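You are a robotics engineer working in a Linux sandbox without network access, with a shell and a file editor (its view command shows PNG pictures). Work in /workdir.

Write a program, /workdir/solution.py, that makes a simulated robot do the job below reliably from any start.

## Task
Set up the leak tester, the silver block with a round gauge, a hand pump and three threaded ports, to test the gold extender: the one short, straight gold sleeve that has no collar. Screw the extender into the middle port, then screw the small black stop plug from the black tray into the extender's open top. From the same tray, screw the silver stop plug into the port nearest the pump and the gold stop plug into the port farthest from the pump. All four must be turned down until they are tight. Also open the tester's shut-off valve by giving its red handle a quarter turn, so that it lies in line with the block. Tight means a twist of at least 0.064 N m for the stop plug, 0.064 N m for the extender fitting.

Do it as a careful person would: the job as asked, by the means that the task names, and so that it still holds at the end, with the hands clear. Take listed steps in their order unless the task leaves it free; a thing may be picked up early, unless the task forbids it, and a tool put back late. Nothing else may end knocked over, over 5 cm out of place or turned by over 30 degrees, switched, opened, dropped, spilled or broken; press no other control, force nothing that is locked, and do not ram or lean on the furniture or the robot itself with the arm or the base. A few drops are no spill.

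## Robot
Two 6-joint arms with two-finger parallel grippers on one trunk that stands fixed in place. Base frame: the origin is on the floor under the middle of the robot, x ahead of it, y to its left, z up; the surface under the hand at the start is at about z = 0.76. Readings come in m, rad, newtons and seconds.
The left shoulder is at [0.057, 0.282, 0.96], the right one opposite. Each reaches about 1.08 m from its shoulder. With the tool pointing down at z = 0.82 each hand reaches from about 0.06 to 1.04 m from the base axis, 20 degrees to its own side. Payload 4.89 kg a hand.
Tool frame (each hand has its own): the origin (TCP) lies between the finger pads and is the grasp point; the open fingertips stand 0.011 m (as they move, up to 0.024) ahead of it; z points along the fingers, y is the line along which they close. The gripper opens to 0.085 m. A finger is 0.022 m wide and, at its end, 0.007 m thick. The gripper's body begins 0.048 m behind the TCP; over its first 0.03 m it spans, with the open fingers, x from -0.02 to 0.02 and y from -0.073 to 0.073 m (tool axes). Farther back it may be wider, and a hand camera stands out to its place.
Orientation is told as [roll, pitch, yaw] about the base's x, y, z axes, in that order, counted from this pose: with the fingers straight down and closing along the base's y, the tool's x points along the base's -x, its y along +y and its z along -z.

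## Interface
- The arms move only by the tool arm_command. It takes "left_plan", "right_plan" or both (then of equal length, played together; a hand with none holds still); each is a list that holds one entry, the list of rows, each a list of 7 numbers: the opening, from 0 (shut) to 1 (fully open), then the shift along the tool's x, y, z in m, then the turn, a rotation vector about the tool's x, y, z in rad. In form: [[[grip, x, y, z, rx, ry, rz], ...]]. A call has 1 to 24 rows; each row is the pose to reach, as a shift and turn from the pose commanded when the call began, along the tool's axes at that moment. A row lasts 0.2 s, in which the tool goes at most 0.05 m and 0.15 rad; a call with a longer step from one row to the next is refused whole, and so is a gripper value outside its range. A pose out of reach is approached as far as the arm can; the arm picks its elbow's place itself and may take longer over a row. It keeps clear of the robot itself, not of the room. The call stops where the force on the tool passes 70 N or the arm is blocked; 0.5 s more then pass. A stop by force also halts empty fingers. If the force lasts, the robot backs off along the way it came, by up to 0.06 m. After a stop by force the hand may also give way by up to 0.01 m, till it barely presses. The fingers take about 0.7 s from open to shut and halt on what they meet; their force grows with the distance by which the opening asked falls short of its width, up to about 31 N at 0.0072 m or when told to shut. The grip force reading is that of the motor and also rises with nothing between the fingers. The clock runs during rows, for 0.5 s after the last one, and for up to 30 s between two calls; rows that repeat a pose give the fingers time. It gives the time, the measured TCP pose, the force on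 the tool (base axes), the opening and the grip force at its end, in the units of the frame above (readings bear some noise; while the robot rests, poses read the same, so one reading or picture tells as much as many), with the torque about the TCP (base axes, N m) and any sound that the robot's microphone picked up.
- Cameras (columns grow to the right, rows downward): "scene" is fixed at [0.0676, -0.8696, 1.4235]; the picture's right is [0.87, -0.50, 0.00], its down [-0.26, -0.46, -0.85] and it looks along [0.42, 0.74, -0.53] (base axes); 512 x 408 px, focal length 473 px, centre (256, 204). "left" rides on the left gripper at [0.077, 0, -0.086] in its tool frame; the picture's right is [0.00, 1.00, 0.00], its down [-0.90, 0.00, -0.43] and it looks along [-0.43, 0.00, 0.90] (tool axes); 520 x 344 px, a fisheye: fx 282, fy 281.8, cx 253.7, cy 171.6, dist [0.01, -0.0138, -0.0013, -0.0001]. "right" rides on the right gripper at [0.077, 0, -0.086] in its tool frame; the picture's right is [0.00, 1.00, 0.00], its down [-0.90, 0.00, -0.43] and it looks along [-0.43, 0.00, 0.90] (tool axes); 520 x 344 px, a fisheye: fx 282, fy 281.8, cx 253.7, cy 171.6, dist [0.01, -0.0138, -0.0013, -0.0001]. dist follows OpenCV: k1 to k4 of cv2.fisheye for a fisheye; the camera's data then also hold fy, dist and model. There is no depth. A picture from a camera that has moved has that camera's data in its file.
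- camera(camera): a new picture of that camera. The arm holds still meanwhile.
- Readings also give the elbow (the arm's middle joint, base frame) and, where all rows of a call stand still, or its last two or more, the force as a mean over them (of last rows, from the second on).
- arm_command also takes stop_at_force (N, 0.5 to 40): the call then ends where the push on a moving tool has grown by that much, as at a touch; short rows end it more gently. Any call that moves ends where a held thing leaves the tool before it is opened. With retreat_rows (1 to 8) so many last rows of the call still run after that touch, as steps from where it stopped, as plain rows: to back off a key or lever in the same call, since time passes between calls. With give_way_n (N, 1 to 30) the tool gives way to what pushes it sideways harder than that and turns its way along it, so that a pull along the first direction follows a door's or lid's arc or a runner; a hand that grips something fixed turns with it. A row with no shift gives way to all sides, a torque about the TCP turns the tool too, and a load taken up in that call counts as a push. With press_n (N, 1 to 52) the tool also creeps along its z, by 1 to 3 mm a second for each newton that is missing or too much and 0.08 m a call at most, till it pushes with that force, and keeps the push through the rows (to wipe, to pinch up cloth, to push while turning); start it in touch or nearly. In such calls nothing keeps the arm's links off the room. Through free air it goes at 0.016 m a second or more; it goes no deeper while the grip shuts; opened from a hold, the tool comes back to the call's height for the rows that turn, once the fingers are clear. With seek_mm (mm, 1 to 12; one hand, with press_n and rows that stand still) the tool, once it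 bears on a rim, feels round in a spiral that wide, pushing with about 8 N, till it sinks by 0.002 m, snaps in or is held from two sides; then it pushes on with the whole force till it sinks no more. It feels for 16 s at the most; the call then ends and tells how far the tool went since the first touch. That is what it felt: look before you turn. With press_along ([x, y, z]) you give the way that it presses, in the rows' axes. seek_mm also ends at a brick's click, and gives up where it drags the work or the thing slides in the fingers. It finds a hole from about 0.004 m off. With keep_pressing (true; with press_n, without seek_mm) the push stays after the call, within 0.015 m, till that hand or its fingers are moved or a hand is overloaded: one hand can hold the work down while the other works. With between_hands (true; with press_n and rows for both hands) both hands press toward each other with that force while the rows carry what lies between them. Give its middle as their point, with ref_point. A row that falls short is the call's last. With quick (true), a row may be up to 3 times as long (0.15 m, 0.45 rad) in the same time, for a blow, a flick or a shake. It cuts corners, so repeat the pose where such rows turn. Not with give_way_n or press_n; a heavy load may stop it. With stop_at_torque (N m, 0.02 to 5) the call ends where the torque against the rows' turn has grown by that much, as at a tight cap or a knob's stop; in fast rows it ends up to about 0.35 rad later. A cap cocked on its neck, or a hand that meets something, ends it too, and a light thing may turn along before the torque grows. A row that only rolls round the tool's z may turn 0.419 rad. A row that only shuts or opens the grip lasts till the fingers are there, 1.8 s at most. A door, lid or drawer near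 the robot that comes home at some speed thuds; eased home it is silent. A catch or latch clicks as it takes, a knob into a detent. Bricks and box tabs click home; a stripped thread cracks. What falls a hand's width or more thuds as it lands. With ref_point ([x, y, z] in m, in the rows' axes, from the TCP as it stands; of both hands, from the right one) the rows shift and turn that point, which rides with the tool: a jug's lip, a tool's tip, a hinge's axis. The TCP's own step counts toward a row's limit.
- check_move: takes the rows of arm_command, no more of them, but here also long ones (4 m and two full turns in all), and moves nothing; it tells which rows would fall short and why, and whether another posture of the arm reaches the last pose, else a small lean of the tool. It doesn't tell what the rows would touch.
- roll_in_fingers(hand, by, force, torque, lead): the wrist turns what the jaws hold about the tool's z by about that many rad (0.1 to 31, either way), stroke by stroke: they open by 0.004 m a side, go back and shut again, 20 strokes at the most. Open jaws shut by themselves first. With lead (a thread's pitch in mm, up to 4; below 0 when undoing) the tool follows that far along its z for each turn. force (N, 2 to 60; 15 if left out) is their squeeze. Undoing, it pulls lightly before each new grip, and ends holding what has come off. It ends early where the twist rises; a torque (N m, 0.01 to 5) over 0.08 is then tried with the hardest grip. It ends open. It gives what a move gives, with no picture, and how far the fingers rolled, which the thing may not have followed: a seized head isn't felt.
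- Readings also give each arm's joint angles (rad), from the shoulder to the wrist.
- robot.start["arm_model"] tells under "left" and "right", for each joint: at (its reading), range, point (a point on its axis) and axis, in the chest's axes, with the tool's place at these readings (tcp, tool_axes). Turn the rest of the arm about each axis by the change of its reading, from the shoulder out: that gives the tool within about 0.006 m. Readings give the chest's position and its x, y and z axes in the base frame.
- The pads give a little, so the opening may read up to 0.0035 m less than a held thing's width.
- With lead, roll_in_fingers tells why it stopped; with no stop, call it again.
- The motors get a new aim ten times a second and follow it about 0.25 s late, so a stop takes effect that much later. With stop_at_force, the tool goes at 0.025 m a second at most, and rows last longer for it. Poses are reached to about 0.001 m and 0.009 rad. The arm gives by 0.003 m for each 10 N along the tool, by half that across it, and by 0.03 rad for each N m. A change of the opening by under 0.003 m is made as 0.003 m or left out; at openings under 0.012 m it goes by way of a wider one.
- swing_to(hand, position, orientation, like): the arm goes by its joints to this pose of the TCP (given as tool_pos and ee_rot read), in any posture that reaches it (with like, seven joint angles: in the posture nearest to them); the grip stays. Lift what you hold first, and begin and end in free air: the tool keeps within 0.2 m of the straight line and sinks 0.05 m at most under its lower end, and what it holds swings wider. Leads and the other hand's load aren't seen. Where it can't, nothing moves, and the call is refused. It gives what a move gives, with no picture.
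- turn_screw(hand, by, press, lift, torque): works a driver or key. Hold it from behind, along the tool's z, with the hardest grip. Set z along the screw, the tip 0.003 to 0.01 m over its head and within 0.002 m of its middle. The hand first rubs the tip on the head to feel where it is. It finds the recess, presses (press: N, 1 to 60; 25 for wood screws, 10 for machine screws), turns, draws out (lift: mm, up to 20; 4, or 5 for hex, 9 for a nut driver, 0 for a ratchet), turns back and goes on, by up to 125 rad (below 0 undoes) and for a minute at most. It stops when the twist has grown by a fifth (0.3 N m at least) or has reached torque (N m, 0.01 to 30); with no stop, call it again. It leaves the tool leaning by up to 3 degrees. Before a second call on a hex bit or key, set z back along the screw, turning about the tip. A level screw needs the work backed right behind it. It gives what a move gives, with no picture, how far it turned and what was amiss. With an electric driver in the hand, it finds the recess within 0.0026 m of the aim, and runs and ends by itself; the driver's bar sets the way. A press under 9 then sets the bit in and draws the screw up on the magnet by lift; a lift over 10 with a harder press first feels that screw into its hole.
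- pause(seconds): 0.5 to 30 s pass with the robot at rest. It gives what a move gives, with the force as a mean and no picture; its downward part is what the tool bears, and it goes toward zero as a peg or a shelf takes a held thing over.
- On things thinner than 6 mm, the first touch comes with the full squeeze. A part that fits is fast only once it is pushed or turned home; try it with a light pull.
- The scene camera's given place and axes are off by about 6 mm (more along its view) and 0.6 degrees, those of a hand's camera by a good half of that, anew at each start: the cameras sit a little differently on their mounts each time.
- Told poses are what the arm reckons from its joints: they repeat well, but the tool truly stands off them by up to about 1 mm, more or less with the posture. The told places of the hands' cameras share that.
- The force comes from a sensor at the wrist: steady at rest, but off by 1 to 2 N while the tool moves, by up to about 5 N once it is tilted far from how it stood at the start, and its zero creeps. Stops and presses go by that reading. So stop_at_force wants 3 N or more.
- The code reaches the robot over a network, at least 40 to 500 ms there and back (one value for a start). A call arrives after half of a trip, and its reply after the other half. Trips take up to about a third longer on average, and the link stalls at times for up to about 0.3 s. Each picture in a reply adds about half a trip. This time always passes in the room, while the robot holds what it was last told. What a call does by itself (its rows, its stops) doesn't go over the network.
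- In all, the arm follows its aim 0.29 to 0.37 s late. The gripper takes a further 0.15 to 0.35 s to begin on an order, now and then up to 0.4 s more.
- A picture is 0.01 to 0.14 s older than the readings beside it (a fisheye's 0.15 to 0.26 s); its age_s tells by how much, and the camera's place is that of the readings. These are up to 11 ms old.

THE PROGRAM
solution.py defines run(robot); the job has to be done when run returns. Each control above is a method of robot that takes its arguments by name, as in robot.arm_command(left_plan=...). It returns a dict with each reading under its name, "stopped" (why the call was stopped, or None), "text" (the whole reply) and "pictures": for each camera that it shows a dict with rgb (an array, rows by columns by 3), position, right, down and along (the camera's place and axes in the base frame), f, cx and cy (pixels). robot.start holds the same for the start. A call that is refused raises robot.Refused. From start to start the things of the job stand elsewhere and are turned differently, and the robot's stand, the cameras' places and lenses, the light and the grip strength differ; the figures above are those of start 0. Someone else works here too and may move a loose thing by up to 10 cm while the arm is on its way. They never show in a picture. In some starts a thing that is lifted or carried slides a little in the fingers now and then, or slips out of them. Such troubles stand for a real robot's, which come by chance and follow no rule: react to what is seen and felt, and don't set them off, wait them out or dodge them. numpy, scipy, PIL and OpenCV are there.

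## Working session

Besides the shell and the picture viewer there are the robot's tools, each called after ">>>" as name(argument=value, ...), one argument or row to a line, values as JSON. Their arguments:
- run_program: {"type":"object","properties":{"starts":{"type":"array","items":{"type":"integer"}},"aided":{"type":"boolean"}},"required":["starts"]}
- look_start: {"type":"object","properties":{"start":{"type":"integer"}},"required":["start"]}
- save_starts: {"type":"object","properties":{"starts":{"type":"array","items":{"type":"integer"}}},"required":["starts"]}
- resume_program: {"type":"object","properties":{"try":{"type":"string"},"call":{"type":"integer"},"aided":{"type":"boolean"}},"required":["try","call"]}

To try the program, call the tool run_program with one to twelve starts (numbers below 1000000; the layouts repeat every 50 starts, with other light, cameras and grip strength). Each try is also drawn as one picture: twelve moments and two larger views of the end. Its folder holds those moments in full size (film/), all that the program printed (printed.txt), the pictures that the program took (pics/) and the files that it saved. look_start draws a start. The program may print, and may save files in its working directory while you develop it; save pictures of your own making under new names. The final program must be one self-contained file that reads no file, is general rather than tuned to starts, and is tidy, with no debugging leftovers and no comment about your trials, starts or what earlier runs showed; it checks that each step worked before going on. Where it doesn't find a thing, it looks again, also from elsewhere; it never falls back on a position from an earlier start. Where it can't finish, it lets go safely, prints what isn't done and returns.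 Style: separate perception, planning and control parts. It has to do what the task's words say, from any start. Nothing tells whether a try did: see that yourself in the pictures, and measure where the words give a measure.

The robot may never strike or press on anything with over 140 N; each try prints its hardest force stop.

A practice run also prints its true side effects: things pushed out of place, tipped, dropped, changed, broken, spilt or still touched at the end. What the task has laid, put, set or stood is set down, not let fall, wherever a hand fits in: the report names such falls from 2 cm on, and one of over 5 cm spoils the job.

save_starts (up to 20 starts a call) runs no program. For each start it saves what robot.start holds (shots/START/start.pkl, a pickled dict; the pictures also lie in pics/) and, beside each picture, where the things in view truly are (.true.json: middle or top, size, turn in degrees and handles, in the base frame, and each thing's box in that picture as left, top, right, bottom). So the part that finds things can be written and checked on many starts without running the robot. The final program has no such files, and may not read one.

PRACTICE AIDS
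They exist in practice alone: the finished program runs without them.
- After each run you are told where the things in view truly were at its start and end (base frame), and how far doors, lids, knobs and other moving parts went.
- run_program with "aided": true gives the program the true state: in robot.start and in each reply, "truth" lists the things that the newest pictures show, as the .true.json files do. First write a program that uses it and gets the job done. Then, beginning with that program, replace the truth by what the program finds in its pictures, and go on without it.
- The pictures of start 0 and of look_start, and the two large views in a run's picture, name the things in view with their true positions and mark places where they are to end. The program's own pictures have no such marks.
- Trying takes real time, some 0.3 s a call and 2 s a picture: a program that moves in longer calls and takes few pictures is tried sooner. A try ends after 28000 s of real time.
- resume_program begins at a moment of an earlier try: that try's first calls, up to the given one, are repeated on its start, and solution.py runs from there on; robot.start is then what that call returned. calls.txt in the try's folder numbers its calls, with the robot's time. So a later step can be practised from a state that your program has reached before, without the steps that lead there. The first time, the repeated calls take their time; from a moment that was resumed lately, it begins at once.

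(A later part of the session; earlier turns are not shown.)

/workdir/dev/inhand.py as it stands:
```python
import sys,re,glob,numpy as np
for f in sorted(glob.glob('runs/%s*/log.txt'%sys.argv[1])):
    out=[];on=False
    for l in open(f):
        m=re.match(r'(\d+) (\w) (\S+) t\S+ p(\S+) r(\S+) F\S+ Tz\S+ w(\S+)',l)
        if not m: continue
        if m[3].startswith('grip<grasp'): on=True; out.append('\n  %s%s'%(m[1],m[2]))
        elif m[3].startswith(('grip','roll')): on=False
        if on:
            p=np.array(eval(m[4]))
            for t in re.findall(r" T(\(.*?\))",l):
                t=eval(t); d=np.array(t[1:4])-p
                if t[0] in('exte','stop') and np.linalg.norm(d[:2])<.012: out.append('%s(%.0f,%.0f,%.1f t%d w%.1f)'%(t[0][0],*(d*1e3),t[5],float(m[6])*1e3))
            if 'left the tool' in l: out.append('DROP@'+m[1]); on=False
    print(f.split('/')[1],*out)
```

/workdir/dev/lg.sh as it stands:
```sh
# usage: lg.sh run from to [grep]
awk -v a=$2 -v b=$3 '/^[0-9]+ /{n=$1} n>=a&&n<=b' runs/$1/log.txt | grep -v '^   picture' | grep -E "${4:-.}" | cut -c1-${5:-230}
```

>>> run_program(
  starts=[25,3,4,5,7,8],
  aided=true,
)

```text
start 25: the program ran to its end; ended at 772 s after 399 calls; force stops 0; side effects: none; picture: runs/022_start25/film.png
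truly, at the start (base frame, m): second test port middle [0.645, 0.305, 0.796], turned -90.0 degrees; extender fitting middle [0.613, -0.352, 0.77], turned 100.0 degrees; first test port middle [0.645, 0.351, 0.796], turned -90.0 degrees; third test port middle [0.645, 0.259, 0.796], turned -90.0 degrees; shut-off valve middle [0.683, 0.385, 0.809], turned to 90.0 degrees (shut 0.0, open 90.0); elbow fitting swivel middle [0.666, -0.004, 0.769], turned to -0.0 degrees (shut 0.0, open 360.0); poly bag middle [0.669, 0.032, 0.77], turned -90.0 degrees; poly bag middle [0.681, 0.082, 0.769], turned -90.0 degrees; elbow fitting swivel middle [0.666, -0.024, 0.769], turned to -0.0 degrees (shut 0.0, open 360.0); air pump plunger middle [0.683, 0.423, 0.92], slid to -0.0 (shut 0.0, open 0.05); elbow fitting middle [0.681, -0.006, 0.769], turned -90.0 degrees; elbow fitting swivel middle [0.668, -0.044, 0.769], turned to -0.0 degrees (shut 0.0, open 360.0); elbow fitting middle [0.681, -0.025, 0.769], turned -90.0 degrees; elbow fitting middle [0.683, -0.045, 0.769], turned -88.0 degrees; elbow fitting swivel middle [0.704, -0.002, 0.769], turned to -0.0 degrees (shut 0.0, open 360.0); stop plug middle [0.497, 0.161, 0.769], turned -37.0 degrees
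truly, at the end (base frame, m): second test port middle [0.645, 0.305, 0.796], turned -90.0 degrees; extender fitting middle [0.645, 0.305, 0.806], turned 120.0 degrees; first test port middle [0.645, 0.351, 0.796], turned -90.0 degrees; third test port middle [0.645, 0.259, 0.796], turned -90.0 degrees; shut-off valve middle [0.683, 0.385, 0.809], turned to -0.0 degrees (shut 0.0, open 90.0); air pump plunger middle [0.683, 0.423, 0.92], slid to -0.0 (shut 0.0, open 0.05); radiator middle [0.675, 0.594, 0.778], turned -87.0 degrees; stop plug middle [0.645, 0.351, 0.802], turned -67.0 degrees; zip bag middle [0.688, -0.43, 0.765], turned -90.0 degrees; zip bag middle [0.667, -0.392, 0.766], turned -91.0 degrees; stop plug middle [0.645, 0.305, 0.817], turned -43.0 degrees; pressure needle middle [0.678, 0.321, 0.834], turned to -0.0 degrees (shut 0.0, open 265.0); zip bag middle [0.706, -0.409, 0.77], turned -94.0 degrees; zip bag middle [0.707, -0.392, 0.766], turned -90.0 degrees
truly, parts that move: shut-off valve turns from 0 (shut) to 90 (open) degrees: 90 at the start, -0 to 90 on the way, -0 at the end; elbow fitting swivel turns from 0 (shut) to 360 (open) degrees: -0 at the start, -0 to -0 on the way, -0 at the end; elbow fitting swivel turns from 0 (shut) to 360 (open) degrees: -0 at the start, -0 to -0 on the way, -0 at the end; air pump plunger slides from 0 (shut) to 50 (open) mm: -0 at the start, -0 to -0 on the way, -0 at the end; elbow fitting swivel turns from 0 (shut) to 360 (open) degrees: -0 at the start, -0 to -0 on the way, -0 at the end; elbow fitting swivel turns from 0 (shut) to 360 (open) degrees: -0 at the start, -0 to -0 on the way, -0 at the end; vent button slides from 0 (shut) to 3 (open) mm: -0 at the start, -0 to -0 on the way, -0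 at the end; elbow fitting swivel turns from 0 (shut) to 360 (open) degrees: -0 at the start, -0 to -0 on the way, -0 at the end
[7] Done: find the leak tester.
[130] Done: screw the extender into the middle port.
[220] Done: screw the black plug into the extender.
[305] Done: screw the silver plug in near the pump.
[385] Done: screw the gold plug in far from the pump.
[397] Done: open the shut-off valve.

start 3: the program ran to its end; ended at 910 s after 444 calls; force stops 0; side effects: none; picture: runs/022_start3/film.png
truly, at the start (base frame, m): second test port middle [0.495, 0.155, 0.796], turned -90.0 degrees; extender fitting middle [0.477, -0.27, 0.77], turned 36.0 degrees; first test port middle [0.495, 0.201, 0.796], turned -90.0 degrees; third test port middle [0.495, 0.109, 0.796], turned -90.0 degrees; shut-off valve middle [0.533, 0.235, 0.809], turned to 90.0 degrees (shut 0.0, open 90.0); reservoir cap middle [0.73, 0.445, 0.946], turned -90.0 degrees; bottle cap middle [0.79, 0.33, 0.943], turned -80.0 degrees; air pump plunger middle [0.533, 0.273, 0.92], slid to -0.0 (shut 0.0, open 0.05); flow wheel middle [0.725, 0.545, 0.814], turned to 0.0 degrees (shut 0.0, open 360.0); radiator fan middle [0.802, 0.6, 0.85], turned to 0.0 degrees (shut 0.0, open 360.0); radiator middle [0.525, 0.445, 0.778], turned -87.0 degrees; bottle cap middle [0.77, 0.235, 0.943], turned -102.0 degrees; cleaning cloth middle [0.584, 0.603, 0.763], its own corners [[0.518, 0.669, 0.761], [0.517, 0.663, 0.763], [0.521, 0.664, 0.764], [0.525, 0.668, 0.766]], 26% lying open; coolant bottle middle [0.79, 0.33, 0.854], turned -80.0 degrees; fan switch middle [0.684, 0.718, 0.834], turned to -24.0 degrees (shut -24.0, open 24.0); funnel middle [0.655,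 0.295, 0.822], turned -90.0 degrees
truly, at the end (base frame, m): second test port middle [0.495, 0.155, 0.796], turned -90.0 degrees; extender fitting middle [0.495, 0.155, 0.806], turned -172.0 degrees; first test port middle [0.495, 0.201, 0.796], turned -90.0 degrees; third test port middle [0.495, 0.109, 0.796], turned -90.0 degrees; shut-off valve middle [0.533, 0.235, 0.809], turned to -0.0 degrees (shut 0.0, open 90.0); zip bag middle [0.517, -0.542, 0.766], turned -91.0 degrees; zip bag middle [0.538, -0.58, 0.765], turned -90.0 degrees; zip bag middle [0.556, -0.559, 0.77], turned -94.0 degrees; zip bag middle [0.534, -0.606, 0.764], turned -90.0 degrees; fitting collar middle [0.503, -0.443, 0.776], turned -90.0 degrees; zip bag middle [0.537, -0.496, 0.764], turned -90.0 degrees; zip bag middle [0.557, -0.541, 0.766], turned -90.0 degrees; barbed fitting middle [0.503, -0.443, 0.771], turned -90.0 degrees; radiator middle [0.525, 0.445, 0.778], turned -87.0 degrees; used elbow fitting swivel middle [0.503, 0.706, 0.773], turned to -0.0 degrees (shut 0.0, open 360.0); fitting collar middle [0.495, -0.415, 0.774], turned -18.0 degrees
truly, parts that move: shut-off valve turns from 0 (shut) to 90 (open) degrees: 90 at the start, -0 to 90 on the way, -0 at the end; air pump plunger slides from 0 (shut) to 50 (open) mm: -0 at the start, -0 to -0 on the way, -0 at the end; flow wheel turns from 0 (shut) to 360 (open) degrees: 0 at the start, 0 to 0 on the way, 0 at the end; radiator fan turns from 0 (shut) to 360 (open) degrees: 0 at the start, 0 to 0 on the way, 0 at the end; fan switch turns from -24 (shut) to 24 (open) degrees: -24 at the start, -24 to -24 on the way, -24 at the end; vent button slides from 0 (shut) to 3 (open) mm: -0 at the start, -0 to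 -0 on the way, -0 at the end; used elbow fitting swivel turns from 0 (shut) to 360 (open) degrees: -0 at the start, -0 to -0 on the way, -0 at the end; elbow fitting swivel turns from 0 (shut) to 360 (open) degrees: -0 at the start, -0 to -0 on the way, -0 at the end
[5] Done: find the leak tester.
[44] Trouble: the gold extender slipped out of the fingers.
[67] Trouble: the gold extender slipped out of the fingers.
[222] Done: screw the extender into the middle port.
[305] Done: screw the black plug into the extender.
[362] Done: screw the silver plug in near the pump.
[430] Done: screw the gold plug in far from the pump.
[442] Done: open the shut-off valve.

start 4: the program ran to its end; ended at 608 s after 294 calls; force stops 0; side effects: none; picture: runs/022_start4/film.png
truly, at the start (base frame, m): second test port middle [0.545, 0.205, 0.796], turned -90.0 degrees; extender fitting middle [0.517, -0.12, 0.77], turned 50.0 degrees; first test port middle [0.545, 0.251, 0.796], turned -90.0 degrees; third test port middle [0.545, 0.159, 0.796], turned -90.0 degrees; shut-off valve middle [0.583, 0.285, 0.809], turned to 90.0 degrees (shut 0.0, open 90.0); air pump plunger middle [0.583, 0.323, 0.92], slid to -0.0 (shut 0.0, open 0.05); poly bag middle [0.581, -0.018, 0.769], turned -90.0 degrees; stop plug middle [0.397, 0.061, 0.769], turned -37.0 degrees; poly bag middle [0.569, -0.068, 0.77], turned -90.0 degrees; elbow fitting swivel middle [0.566, -0.104, 0.769], turned to -0.0 degrees (shut 0.0, open 360.0); poly bag middle [0.633, -0.023, 0.772], turned -90.0 degrees; elbow fitting middle [0.581, -0.106, 0.769], turned -90.0 degrees; elbow fitting swivel middle [0.566, -0.124, 0.769], turned to -0.0 degrees (shut 0.0, open 360.0);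 plug tray middle [0.4, 0.1, 0.767], turned -90.0 degrees; poly bag middle [0.619, -0.064, 0.772], turned -91.0 degrees; elbow fitting middle [0.581, -0.125, 0.769], turned -90.0 degrees
truly, at the end (base frame, m): second test port middle [0.545, 0.205, 0.796], turned -90.0 degrees; extender fitting middle [0.545, 0.205, 0.806], turned 80.0 degrees; first test port middle [0.545, 0.251, 0.796], turned -90.0 degrees; third test port middle [0.545, 0.159, 0.796], turned -90.0 degrees; shut-off valve middle [0.583, 0.285, 0.809], turned to -0.0 degrees (shut 0.0, open 90.0); air pump plunger middle [0.583, 0.323, 0.92], slid to -0.0 (shut 0.0, open 0.05); zip bag middle [0.567, -0.492, 0.766], turned -91.0 degrees; zip bag middle [0.588, -0.53, 0.765], turned -90.0 degrees; radiator middle [0.575, 0.494, 0.778], turned -87.0 degrees; zip bag middle [0.583, -0.556, 0.764], turned -90.0 degrees; zip bag middle [0.606, -0.509, 0.77], turned -94.0 degrees; zip bag middle [0.607, -0.492, 0.766], turned -90.0 degrees; zip bag middle [0.587, -0.446, 0.764], turned -90.0 degrees; fitting collar middle [0.553, -0.393, 0.776], turned -90.0 degrees; barbed fitting middle [0.553, -0.393, 0.771], turned -90.0 degrees; used elbow fitting swivel middle [0.553, 0.756, 0.773], turned to -0.0 degrees (shut 0.0, open 360.0)
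truly, parts that move: shut-off valve turns from 0 (shut) to 90 (open) degrees: 90 at the start, -0 to 90 on the way, -0 at the end; air pump plunger slides from 0 (shut) to 50 (open) mm: -0 at the start, -0 to -0 on the way, -0 at the end; elbow fitting swivel turns from 0 (shut) to 360 (open) degrees: -0 at the start, -0 to -0 on the way, -0 at the end; elbow fitting swivel turns from 0 (shut) to 360 (open) degrees: -0 at the start, -0 to -0 on the way, -0 at the end; vent button slides from 0 (shut) to 3 (open) mm: -0 at the start, -0 to -0 on the way, -0 at the end; used elbow fitting swivel turns from 0 (shut) to 360 (open) degrees: -0 at the start, -0 to -0 on the way, -0 at the end; elbow fitting swivel turns from 0 (shut) to 360 (open) degrees: -0 at the start, -0 to -0 on the way, -0 at the end; elbow fitting swivel turns from 0 (shut) to 360 (open) degrees: -0 at the start, -0 to -0 on the way, -0 at the end
[5] Done: find the leak tester.
[89] Done: screw the extender into the middle port.
[165] Done: screw the black plug into the extender.
[224] Done: screw the silver plug in near the pump.
[280] Done: screw the gold plug in far from the pump.
[292] Done: open the shut-off valve.

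start 5: the program ran to its end; ended at 817 s after 442 calls; force stops 0; side effects: none; picture: runs/022_start5/film.png
truly, at the start (base frame, m): second test port middle [0.545, 0.105, 0.796], turned -90.0 degrees; extender fitting middle [0.509, -0.532, 0.77], turned -68.0 degrees; first test port middle [0.545, 0.151, 0.796], turned -90.0 degrees; third test port middle [0.545, 0.059, 0.796], turned -90.0 degrees; shut-off valve middle [0.583, 0.185, 0.809], turned to 90.0 degrees (shut 0.0, open 90.0); air pump plunger middle [0.583, 0.223, 0.92], slid to -0.0 (shut 0.0, open 0.05); reservoir cap middle [0.78, 0.395, 0.946], turned -90.0 degrees; bottle cap middle [0.84, 0.28, 0.943], turned -80.0 degrees; bottle cap middle [0.82, 0.185, 0.943], turned -102.0 degrees; elbow fitting swivel middle [0.566, -0.204, 0.769], turned to -0.0 degrees (shut 0.0, open 360.0); poly bag middle [0.569, -0.168, 0.77], turned -90.0 degrees; elbow fitting middle [0.581, -0.205, 0.769], turned -90.0 degrees; elbow fitting swivel middle [0.566, -0.224, 0.769], turned to -0.0 degrees (shut 0.0, open 360.0); poly bag middle [0.581, -0.118, 0.769], turned -90.0 degrees; elbow fitting middle [0.581, -0.225, 0.769], turned -90.0 degrees; poly bag middle [0.633, -0.123, 0.772], turned -90.0 degrees
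truly, at the end (base frame, m): second test port middle [0.545, 0.105, 0.796], turned -90.0 degrees; extender fitting middle [0.545, 0.105, 0.806], turned -44.0 degrees; first test port middle [0.545, 0.151, 0.796], turned -90.0 degrees; third test port middle [0.545, 0.059, 0.796], turned -90.0 degrees; shut-off valve middle [0.583, 0.185, 0.809], turned to -0.0 degrees (shut 0.0, open 90.0); fitting collar middle [0.553, -0.493, 0.776], turned -90.0 degrees; zip bag middle [0.567, -0.592, 0.766], turned -91.0 degrees; fitting collar middle [0.545, -0.465, 0.774], turned -18.0 degrees; barbed fitting middle [0.553, -0.493, 0.771], turned -90.0 degrees; used elbow fitting swivel middle [0.553, 0.656, 0.773], turned to -0.0 degrees (shut 0.0, open 360.0); hose fitting middle [0.545, -0.465, 0.769], turned -18.0 degrees; used elbow fitting middle [0.568, 0.657, 0.772], turned -84.0 degrees; zip bag middle [0.587, -0.546, 0.764], turned -90.0 degrees; fitting collar middle [0.544, -0.437, 0.774], turned -16.0 degrees; zip bag middle [0.606, -0.609, 0.77], turned -94.0 degrees; fitting collar middle [0.57, -0.466, 0.774], turned 10.0 degrees
truly, parts that move: shut-off valve turns from 0 (shut) to 90 (open) degrees: 90 at the start, -0 to 90 on the way, -0 at the end; air pump plunger slides from 0 (shut) to 50 (open) mm: -0 at the start, -0 to -0 on the way, -0 at the end; elbow fitting swivel turns from 0 (shut) to 360 (open) degrees: -0 at the start, -0 to -0 on the way, -0 at the end; elbow fitting swivel turns from 0 (shut) to 360 (open) degrees: -0 at the start, -0 to -0 on the way, -0 at the end; vent button slides from 0 (shut) to 3 (open) mm: -0 at the start, -0 to -0 on the way, -0 at the end; used elbow fitting swivel turns from 0 (shut) to 360 (open) degrees: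 -0 at the start, -0 to -0 on the way, -0 at the end; elbow fitting swivel turns from 0 (shut) to 360 (open) degrees: -0 at the start, -0 to -0 on the way, -0 at the end; elbow fitting swivel turns from 0 (shut) to 360 (open) degrees: 0 at the start, 0 to 0 on the way, 0 at the end
[5] Done: find the leak tester.
[103] Done: screw the extender into the middle port.
[227] Done: screw the black plug into the extender.
[335] Done: screw the silver plug in near the pump.
[428] Done: screw the gold plug in far from the pump.
[440] Done: open the shut-off valve.

start 7: the program ran to its end; ended at 649 s after 287 calls; force stops 0; side effects: none; picture: runs/022_start7/film.png
truly, at the start (base frame, m): second test port middle [0.495, 0.205, 0.796], turned -90.0 degrees; extender fitting middle [0.483, -0.275, 0.77], turned -13.0 degrees; first test port middle [0.495, 0.251, 0.796], turned -90.0 degrees; third test port middle [0.495, 0.159, 0.796], turned -90.0 degrees; shut-off valve middle [0.533, 0.285, 0.809], turned to 90.0 degrees (shut 0.0, open 90.0); air pump plunger middle [0.533, 0.323, 0.92], slid to -0.0 (shut 0.0, open 0.05); reservoir cap middle [0.73, 0.495, 0.946], turned -90.0 degrees; bottle cap middle [0.79, 0.38, 0.943], turned -80.0 degrees; bottle cap middle [0.77, 0.285, 0.943], turned -102.0 degrees; funnel middle [0.655, 0.345, 0.822], turned -90.0 degrees; radiator middle [0.525, 0.494, 0.778], turned -87.0 degrees; coolant bottle middle [0.79, 0.38, 0.854], turned -80.0 degrees; distilled water bottle middle [0.77, 0.285, 0.854], turned -102.0 degrees; flow wheel middle [0.725, 0.595, 0.814], turned to 0.0 degrees (shut 0.0, open 360.0); poly bag middle [0.531, -0.018, 0.769], turned -90.0 degrees; poly bag middle [0.583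, -0.023, 0.772], turned -90.0 degrees
truly, at the end (base frame, m): second test port middle [0.495, 0.205, 0.796], turned -90.0 degrees; extender fitting middle [0.495, 0.205, 0.806], turned -2.0 degrees; first test port middle [0.495, 0.251, 0.796], turned -90.0 degrees; third test port middle [0.495, 0.159, 0.796], turned -90.0 degrees; shut-off valve middle [0.533, 0.285, 0.809], turned to -0.0 degrees (shut 0.0, open 90.0); air pump plunger middle [0.533, 0.323, 0.92], slid to -0.0 (shut 0.0, open 0.05); zip bag middle [0.538, -0.53, 0.765], turned -90.0 degrees; zip bag middle [0.517, -0.492, 0.766], turned -91.0 degrees; radiator middle [0.525, 0.494, 0.778], turned -87.0 degrees; zip bag middle [0.533, -0.556, 0.764], turned -90.0 degrees; zip bag middle [0.556, -0.509, 0.77], turned -94.0 degrees; zip bag middle [0.557, -0.492, 0.766], turned -90.0 degrees; zip bag middle [0.537, -0.446, 0.764], turned -90.0 degrees; fitting collar middle [0.503, -0.393, 0.776], turned -90.0 degrees; barbed fitting middle [0.503, -0.393, 0.771], turned -90.0 degrees; reservoir cap middle [0.73, 0.495, 0.946], turned -90.0 degrees
truly, parts that move: shut-off valve turns from 0 (shut) to 90 (open) degrees: 90 at the start, -0 to 90 on the way, -0 at the end; air pump plunger slides from 0 (shut) to 50 (open) mm: -0 at the start, -0 to -0 on the way, -0 at the end; flow wheel turns from 0 (shut) to 360 (open) degrees: 0 at the start, 0 to 0 on the way, 0 at the end; vent button slides from 0 (shut) to 3 (open) mm: -0 at the start, -0 to -0 on the way, -0 at the end; elbow fitting swivel turns from 0 (shut) to 360 (open) degrees: -0 at the start, -0 to -0 on the way, -0 at the end; elbow fitting swivel turns from 0 (shut) to 360 (open) degrees: -0 at the start, -0 to -0 on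 the way, -0 at the end; elbow fitting swivel turns from 0 (shut) to 360 (open) degrees: -0 at the start, -0 to -0 on the way, -0 at the end; elbow fitting swivel turns from 0 (shut) to 360 (open) degrees: -0 at the start, -0 to -0 on the way, -0 at the end
[5] Done: find the leak tester.
[97] Done: screw the extender into the middle port.
[165] Done: screw the black plug into the extender.
[221] Done: screw the silver plug in near the pump.
[273] Done: screw the gold plug in far from the pump.
[285] Done: open the shut-off valve.

start 8: the program ran to its end; ended at 729 s after 303 calls; force stops 0; side effects: none; picture: runs/022_start8/film.png
truly, at the start (base frame, m): second test port middle [0.495, 0.155, 0.796], turned -90.0 degrees; extender fitting middle [0.453, -0.142, 0.77], turned -44.0 degrees; first test port middle [0.495, 0.201, 0.796], turned -90.0 degrees; third test port middle [0.495, 0.109, 0.796], turned -90.0 degrees; shut-off valve middle [0.533, 0.235, 0.809], turned to 90.0 degrees (shut 0.0, open 90.0); air pump plunger middle [0.533, 0.273, 0.92], slid to -0.0 (shut 0.0, open 0.05); reservoir cap middle [0.73, 0.445, 0.946], turned -90.0 degrees; bottle cap middle [0.77, 0.235, 0.943], turned -102.0 degrees; bottle cap middle [0.79, 0.33, 0.943], turned -80.0 degrees; funnel middle [0.655, 0.295, 0.822], turned -90.0 degrees; poly bag middle [0.53, -0.068, 0.769], turned -90.0 degrees; poly bag middle [0.583, -0.073, 0.772], turned -90.0 degrees; poly bag middle [0.519, -0.118, 0.77], turned -90.0 degrees; vent button middle [0.54, 0.107, 0.792], slid to -0.0 (shut 0.0, open 0.003); poly bag middle [0.569, -0.114, 0.772], turned -91.0 degrees; elbow fitting swivel middle [0.516, -0.154, 0.769], turned to -0.0 degrees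 (shut 0.0, open 360.0)
truly, at the end (base frame, m): second test port middle [0.495, 0.155, 0.796], turned -90.0 degrees; extender fitting middle [0.495, 0.155, 0.806], turned -22.0 degrees; first test port middle [0.495, 0.201, 0.796], turned -90.0 degrees; third test port middle [0.495, 0.109, 0.796], turned -90.0 degrees; shut-off valve middle [0.533, 0.235, 0.809], turned to -0.0 degrees (shut 0.0, open 90.0); zip bag middle [0.517, -0.542, 0.766], turned -91.0 degrees; zip bag middle [0.538, -0.58, 0.765], turned -90.0 degrees; zip bag middle [0.556, -0.559, 0.77], turned -94.0 degrees; zip bag middle [0.533, -0.606, 0.764], turned -90.0 degrees; fitting collar middle [0.503, -0.443, 0.776], turned -90.0 degrees; zip bag middle [0.537, -0.496, 0.764], turned -90.0 degrees; zip bag middle [0.557, -0.542, 0.766], turned -90.0 degrees; barbed fitting middle [0.503, -0.443, 0.771], turned -90.0 degrees; radiator middle [0.525, 0.444, 0.778], turned -87.0 degrees; used elbow fitting swivel middle [0.503, 0.706, 0.773], turned to -0.0 degrees (shut 0.0, open 360.0); fitting collar middle [0.495, -0.415, 0.774], turned -18.0 degrees
truly, parts that move: shut-off valve turns from 0 (shut) to 90 (open) degrees: 90 at the start, -0 to 90 on the way, -0 at the end; air pump plunger slides from 0 (shut) to 50 (open) mm: -0 at the start, -0 to -0 on the way, -0 at the end; vent button slides from 0 (shut) to 3 (open) mm: -0 at the start, -0 to -0 on the way, -0 at the end; elbow fitting swivel turns from 0 (shut) to 360 (open) degrees: -0 at the start, -0 to -0 on the way, -0 at the end; used elbow fitting swivel turns from 0 (shut) to 360 (open) degrees: -0 at the start, -0 to -0 on the way, -0 at the end; elbow fitting swivel turns from 0 (shut) to 360 (open) degrees: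 -0 at the start, -0 to -0 on the way, -0 at the end; elbow fitting swivel turns from 0 (shut) to 360 (open) degrees: -0 at the start, -0 to -0 on the way, -0 at the end; elbow fitting swivel turns from 0 (shut) to 360 (open) degrees: -0 at the start, -0 to -0 on the way, -0 at the end
[5] Done: find the leak tester.
[92] Done: screw the extender into the middle port.
[171] Done: screw the black plug into the extender.
[224] Done: screw the silver plug in near the pump.
[289] Done: screw the gold plug in far from the pump.
[301] Done: open the shut-off valve.
```

```bash
cd /workdir; python3 dev/inhand.py 022; sh dev/lg.sh 022_start3 36 75 "" 230
```

```text
022_start25 
  42R e(-1,-0,-23.9 t1 w17.2) e(-1,1,-24.1 t1 w17.2) e(-1,-1,-24.0 t1 w17.2) e(-1,-1,-23.7 t1 w17.2) e(-1,-0,-23.9 t1 w17.2) 
  76L e(-0,1,-24.1 t0 w17.2) e(-0,-0,-23.7 t0 w17.2) e(-0,0,-23.7 t0 w17.2) e(0,0,-23.7 t0 w16.8) e(0,0,-23.7 t0 w16.8) 
  139L s(0,0,-22.1 t0 w18.0) s(0,0,-21.9 t0 w18.0) s(0,-0,-21.6 t1 w18.0) s(1,-0,-21.2 t1 w18.0) s(1,-0,-22.0 t1 w18.0) 
  155L s(1,1,-21.8 t0 w18.0) s(-0,0,-21.6 t0 w17.6) s(-0,1,-21.9 t0 w17.6) s(0,1,-21.5 t0 w17.6) 
  229L s(-0,0,-21.2 t0 w17.6) s(0,-1,-21.1 t0 w17.2) s(0,-1,-22.0 t0 w17.2) s(-0,0,-22.1 t0 w17.2) 
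  314L s(-0,-0,-21.5 t1 w18.0) s(0,0,-21.1 t1 w18.0) s(0,0,-20.6 t1 w18.0) s(0,0,-20.5 t1 w18.0) s(-0,0,-21.2 t0 w18.0)
022_start3 
  41L e(1,1,-24.9 t0 w16.8) DROP@43 
  166R e(-0,0,-23.0 t1 w16.4) e(0,0,-23.9 t0 w16.4) e(-1,1,-24.4 t0 w16.8) e(-0,1,-24.1 t0 w16.8) e(0,0,-24.4 t0 w16.8) e(0,0,-24.8 t0 w16.8) 
  233L s(-0,-0,-21.5 t0 w17.6) s(0,0,-21.2 t0 w17.6) s(-0,1,-21.6 t0 w17.6) s(0,0,-21.5 t0 w17.6) 
  249L s(1,-0,-22.4 t0 w18.0) s(0,0,-22.4 t0 w18.0) s(0,0,-22.1 t0 w18.0) s(0,0,-22.7 t0 w18.0) 
  314L s(-1,1,-22.1 t1 w18.0) s(-1,0,-22.1 t1 w18.0) s(-1,1,-22.3 t1 w18.0) s(-1,0,-22.1 t1 w18.0) s(-0,0,-22.2 t0 w17.6) 
  371L s(-0,-0,-22.4 t1 w18.0) s(1,-0,-21.6 t1 w18.0) s(-0,-0,-21.5 t1 w18.0) s(0,0,-21.6 t1 w18.0) s(0,0,-21.9 t0 w18.0)
022_start4 
  41L e(-0,-0,-23.3 t0 w17.3) e(0,0,-23.9 t1 w17.3) e(0,0,-23.5 t1 w17.3) e(1,0,-23.4 t0 w16.6) 
  98L s(0,1,-22.3 t0 w17.6) s(1,1,-22.1 t0 w17.6) s(1,-0,-21.8 t0 w17.6) s(1,-0,-21.7 t0 w17.6) s(1,-1,-22.2 t0 w17.6) 
  114L s(0,-0,-21.7 t0 w17.9) s(0,-0,-20.9 t0 w17.9) s(1,-0,-20.9 t0 w17.9) s(1,0,-21.3 t0 w17.9) 
  174L s(1,-0,-22.2 t1 w17.9) s(0,-0,-21.9 t1 w17.9) s(1,0,-21.9 t1 w17.6) s(1,0,-21.5 t1 w17.6) s(1,0,-22.0 t0 w17.6) 
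  233L s(0,-1,-22.2 t1 w17.9) s(0,-1,-21.3 t1 w17.9) s(1,-0,-21.9 t1 w17.9) s(1,-0,-21.9 t1 w17.9) s(0,0,-21.7 t0 w17.9)
022_start5 
  40R e(1,1,-23.5 t0 w17.2) e(2,1,-23.7 t0 w16.8) e(1,1,-23.9 t0 w16.8) e(1,0,-23.8 t0 w16.8) e(1,0,-23.1 t0 w16.8) 
  127L s(0,-1,-20.9 t0 w18.0) s(0,0,-21.1 t0 w18.0) s(0,0,-21.3 t0 w18.0) s(0,0,-21.9 t0 w18.0) 
  143L s(1,0,-21.9 t1 w18.0) s(0,0,-21.8 t1 w18.0) s(0,-1,-21.8 t1 w18.0) s(0,-0,-21.4 t1 w18.0) s(1,-0,-21.9 t0 w18.0) 
  236L s(-0,-1,-22.6 t1 w17.6) s(-0,-0,-22.2 t1 w17.6) s(0,0,-22.5 t1 w17.6) s(0,0,-22.3 t1 w17.6) s(1,0,-22.5 t0 w17.6) 
  344L s(-0,-0,-22.3 t0 w18.0) s(-0,-0,-22.1 t0 w18.0) s(0,-1,-22.1 t0 w18.0) s(0,-0,-22.3 t0 w18.0)
022_start7 
  41L e(-1,-0,-23.5 t0 w16.8) e(-0,0,-23.6 t0 w16.8) e(0,0,-23.8 t0 w16.8) e(0,0,-23.3 t0 w16.8) e(-0,0,-23.5 t0 w16.8) 
  106L s(1,0,-22.0 t0 w18.0) s(0,1,-21.4 t0 w18.0) s(1,0,-21.8 t1 w18.0) s(1,0,-21.9 t1 w18.0) s(1,0,-22.1 t1 w18.0) 
  122L s(1,1,-21.1 t0 w18.0) s(-0,1,-21.9 t0 w18.0) s(0,1,-21.1 t0 w18.0) s(0,1,-22.1 t0 w18.0) 
  174L s(1,0,-21.8 t0 w18.0) s(1,1,-21.5 t0 w17.7) s(1,1,-22.4 t0 w17.7) s(1,1,-21.4 t0 w17.7) s(1,1,-21.9 t0 w17.7) 
  230L s(-1,0,-22.5 t1 w18.0) s(-0,0,-22.0 t1 w18.0) s(-0,-0,-22.2 t0 w18.0) s(-0,-0,-22.3 t0 w18.0) s(-0,0,-22.6 t0 w18.0)
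022_start8 
  41L e(0,0,-24.0 t0 w17.2) e(-0,0,-23.3 t0 w17.2) e(-0,0,-23.4 t0 w17.2) e(-0,0,-23.2 t0 w17.2) 
  101L s(0,1,-22.7 t0 w18.0) s(1,1,-22.2 t0 w18.0) s(1,-0,-22.5 t0 w17.6) s(2,-1,-22.0 t0 w17.6) s(1,-1,-22.6 t0 w17.6) 
  117L s(0,0,-22.3 t0 w18.0) s(-1,-0,-22.4 t0 w18.0) s(0,0,-22.3 t1 w18.0) s(0,0,-22.1 t1 w18.0) s(0,0,-22.5 t0 w18.0) 
  180L s(-0,-0,-21.2 t0 w18.0) s(0,-0,-22.0 t0 w18.0) s(0,0,-21.8 t0 w18.0) s(0,1,-22.0 t0 w18.0) 
  233L s(1,0,-21.9 t0 w18.0) s(-0,-0,-21.9 t0 w18.0) s(0,-0,-22.0 t0 w18.0) s(-0,0,-22.0 t0 w18.0)
36 L look<look_at<sight_tester
   measure_tester -> ('Frame', [0.4948, 0.1548], 0.005) (0.0s)
   plan_grasp -> [0.0, 0.008] (0.0s)
37 L move<travel<pick t70.1 p[0.4769,-0.2704,0.8184] r[-0.002,-0.003,-0.004] F[0.6,-0.2,0.2] Tz0.02 w0.024 f0.0 
38 L look<pick<fetch_extender
   pinpoint -> [0.4768, -0.2699, 0.78] (0.0s)
39 L move<grasp<pick t71.5 p[0.4768,-0.2704,0.8185] r[-0.002,-0.003,-0.004] F[0.7,-0.2,0.4] Tz0.02 w0.024 f0.0 
40 L probe<grasp<pick t74.4 p[0.4766,-0.2702,0.7942] r[-0.002,-0.003,-0.004] F[-0.1,0.1,0.2] Tz0.02 w0.024 f0.1 
41 L grip<grasp<pick t75.9 p[0.4766,-0.2702,0.7943] r[-0.002,-0.003,-0.004] F[0.2,0.3,0.6] Tz0.02 w0.0168 f42.8 
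42 L move<rise<carry t78.0 p[0.4764,-0.2697,0.8429] r[-0.002,-0.001,-0.004] F[0.3,0.1,-0.2] Tz-0.01 w0.0168 f42.9  T('exte',0.477,-0.269,0.818,36.0,0)
43 L move<travel<carry t80.1 p[0.4264,-0.1819,0.8428] r[0.0,0.005,0.405] F[0.2,-0.1,0.2] Tz0.0 w0.0 f34.4 stopped in row 7 (left hand): the held thing left the tool; the commanded pose is now the measured one T('exte',0.465,-0.219
44 L feel<check_load<move t81.1 p[0.4264,-0.1819,0.8427] r[0.001,0.005,0.405] F[0.1,-0.6,0.2] Tz0.0 w0.0 f35.0 
## Trouble: the gold extender slipped out of the fingers.
45 L move<rise<let_go t82.4 p[0.4262,-0.1819,0.8755] r[0.001,0.005,0.405] F[-0.1,-0.2,-0.1] Tz-0.02 w0.0 f34.6 
46 L move<travel<park t84.5 p[0.426,-0.1817,1.0599] r[0.001,0.005,0.405] F[0.0,-0.2,-0.1] Tz-0.01 w0.0 f33.9 
47 L move<travel<park t89.5 p[0.3998,0.567,1.0593] r[-0.003,-0.002,-0.004] F[0.0,-0.2,0.5] Tz-0.01 w0.0 f34.2 
48 R move<travel<survey t93.2 p[0.5104,-0.166,1.0095] r[0.0,0.0,0.0] F[-0.3,-0.3,0.5] Tz0.02 w0.0853 f0.0 
49 R look<survey<stray_leads
   resting_places -> [[0.461, -0.221, 0.76]] (0.0s)
   resting_places -> [[0.4717, -0.2599, 0.76]] (0.0s)
   resting_places -> [[0.4736, -0.2803, 0.76]] (0.0s)
   resting_places -> [[0.7403, -0.2823, 0.76]] (0.0s)
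50 R move<travel<park t94.8 p[0.5107,-0.1661,1.0604] r[0.0,0.0,0.0] F[-0.4,0.1,-0.8] Tz0.0 w0.0853 f0.1 
51 R move<travel<park t98.4 p[0.4,-0.5669,1.0594] r[0.0,0.0,0.0] F[-0.8,0.9,-0.2] Tz0.0 w0.0853 f0.1 
52 L move<travel<look_at t103.9 p[0.4619,-0.2209,0.9119] r[0.002,0.004,1.002] F[0.3,0.1,0.6] Tz0.02 w0.0853 f0.1 
53 L move<travel<look_at t105.2 p[0.462,-0.2205,0.8743] r[0.002,0.004,1.002] F[0.5,-0.2,0.1] Tz0.02 w0.0853 f0.1 
54 L look<look_at<inspect
55 L move<travel<look_at t108.0 p[0.4618,-0.2212,0.8748] r[0.0,0.004,0.002] F[0.0,-0.4,0.0] Tz0.01 w0.0853 f0.1 
56 L look<look_at<inspect
57 L move<travel<look_at t110.8 p[0.4618,-0.2212,0.8749] r[0.0,0.003,-0.998] F[0.4,-0.3,0.4] Tz0.0 w0.0853 f0.0 
58 L look<look_at<inspect
   find_pose -> [0.6496, {'part': 'gold extender', 'xy': [0.4662, -0.219], 'floor': 0.76, 'tilt': 1.5708, 'heading': 0.5236}] (0.6s)
   has_its_colour -> True (0.0s)
59 L move<travel<survey t113.6 p[0.4614,-0.2206,1.0098] r[0.0,0.002,-0.997] F[0.4,-0.5,0.1] Tz-0.01 w0.0853 f0.0 
60 L move<travel<survey t116.4 p[0.3366,-0.2193,1.01] r[0.0,-0.002,0.002] F[0.7,-0.4,0.2] Tz-0.01 w0.0853 f0.1 
61 L look<survey<bare_spot
   choose_spot -> [0.3608, -0.2196, 0.76] (0.0s)
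   plan_stray_grasp -> [[0.4662, -0.219, 0.76], 0.5236, 0.028] (0.0s)
62 L move<travel<lay_out t119.2 p[0.4665,-0.2192,0.8746] r[0.002,0.0,0.52] F[0.6,-0.4,0.6] Tz0.02 w0.0276 f0.1 
63 L probe<lay_out<recover t124.8 p[0.4665,-0.2198,0.7857] r[0.002,0.0,0.52] F[0.1,-0.4,0.7] Tz0.0 w0.0276 f0.0 
64 L probe<lay_out<recover t125.7 p[0.4666,-0.2198,0.7859] r[0.002,0.0,0.52] F[0.1,-0.4,0.5] Tz0.01 w0.0276 f0.1 
65 L grip<pinch<lay_out t127.0 p[0.4665,-0.2198,0.7859] r[0.002,0.0,0.52] F[0.0,-0.5,0.7] Tz0.0 w0.0168 f42.6  T('exte',0.465,-0.22,0.768,121.0,90)
66 L move<rise<lay_out t128.8 p[0.4664,-0.2196,0.8153] r[0.002,0.0,0.52] F[0.4,0.0,-0.2] Tz0.0 w0.0 f34.5 stopped in row 5 (left hand): the held thing left the tool; the commanded pose is now the measured one T('exte',0.442,-0.232
67 L feel<check_load<move t129.8 p[0.4664,-0.2196,0.8151] r[0.002,0.0,0.52] F[0.2,0.0,-0.2] Tz-0.01 w0.0 f34.5 
## Trouble: the gold extender slipped out of the fingers.
68 L move<rise<let_go t131.3 p[0.4661,-0.2194,0.8754] r[0.002,0.0,0.52] F[0.5,-0.5,-0.2] Tz0.0 w0.0 f34.6 
69 L move<travel<park t133.5 p[0.4661,-0.2198,1.0602] r[0.002,0.0,0.52] F[0.2,-0.5,0.2] Tz0.0 w0.0 f34.4 
70 L move<travel<park t138.8 p[0.4003,0.567,1.0596] r[0.0,0.001,0.0] F[0.1,-0.9,0.3] Tz0.0 w0.0 f34.5 
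71 R move<travel<survey t142.5 p[0.5107,-0.1667,1.0093] r[0.0,0.0,0.0] F[-0.3,0.5,0.1] Tz0.03 w0.0853 f0.0 
72 R look<survey<stray_leads
   resting_places -> [[0.4386, -0.2318, 0.76]] (0.0s)
   resting_places -> [[0.4717, -0.26, 0.76]] (0.0s)
   resting_places -> [[0.4747, -0.2795, 0.76]] (0.0s)
   resting_places -> [[0.5155, -0.1734, 0.76]] (0.0s)
73 R move<travel<park t144.2 p[0.5113,-0.1666,1.0599] r[0.0,0.0,0.0] F[-0.3,0.2,-0.4] Tz-0.01 w0.0853 f0.0 
74 R move<travel<park t147.5 p[0.3995,-0.5669,1.0596] r[0.0,0.0,0.0] F[-0.7,0.1,-0.3] Tz-0.01 w0.0853 f0.1 
75 L move<travel<look_at t153.0 p[0.4386,-0.2313,0.9119] r[-0.002,-0.002,0.998] F[-0.1,-0.1,0.7] Tz0.02 w0.0853 f0.0 
```

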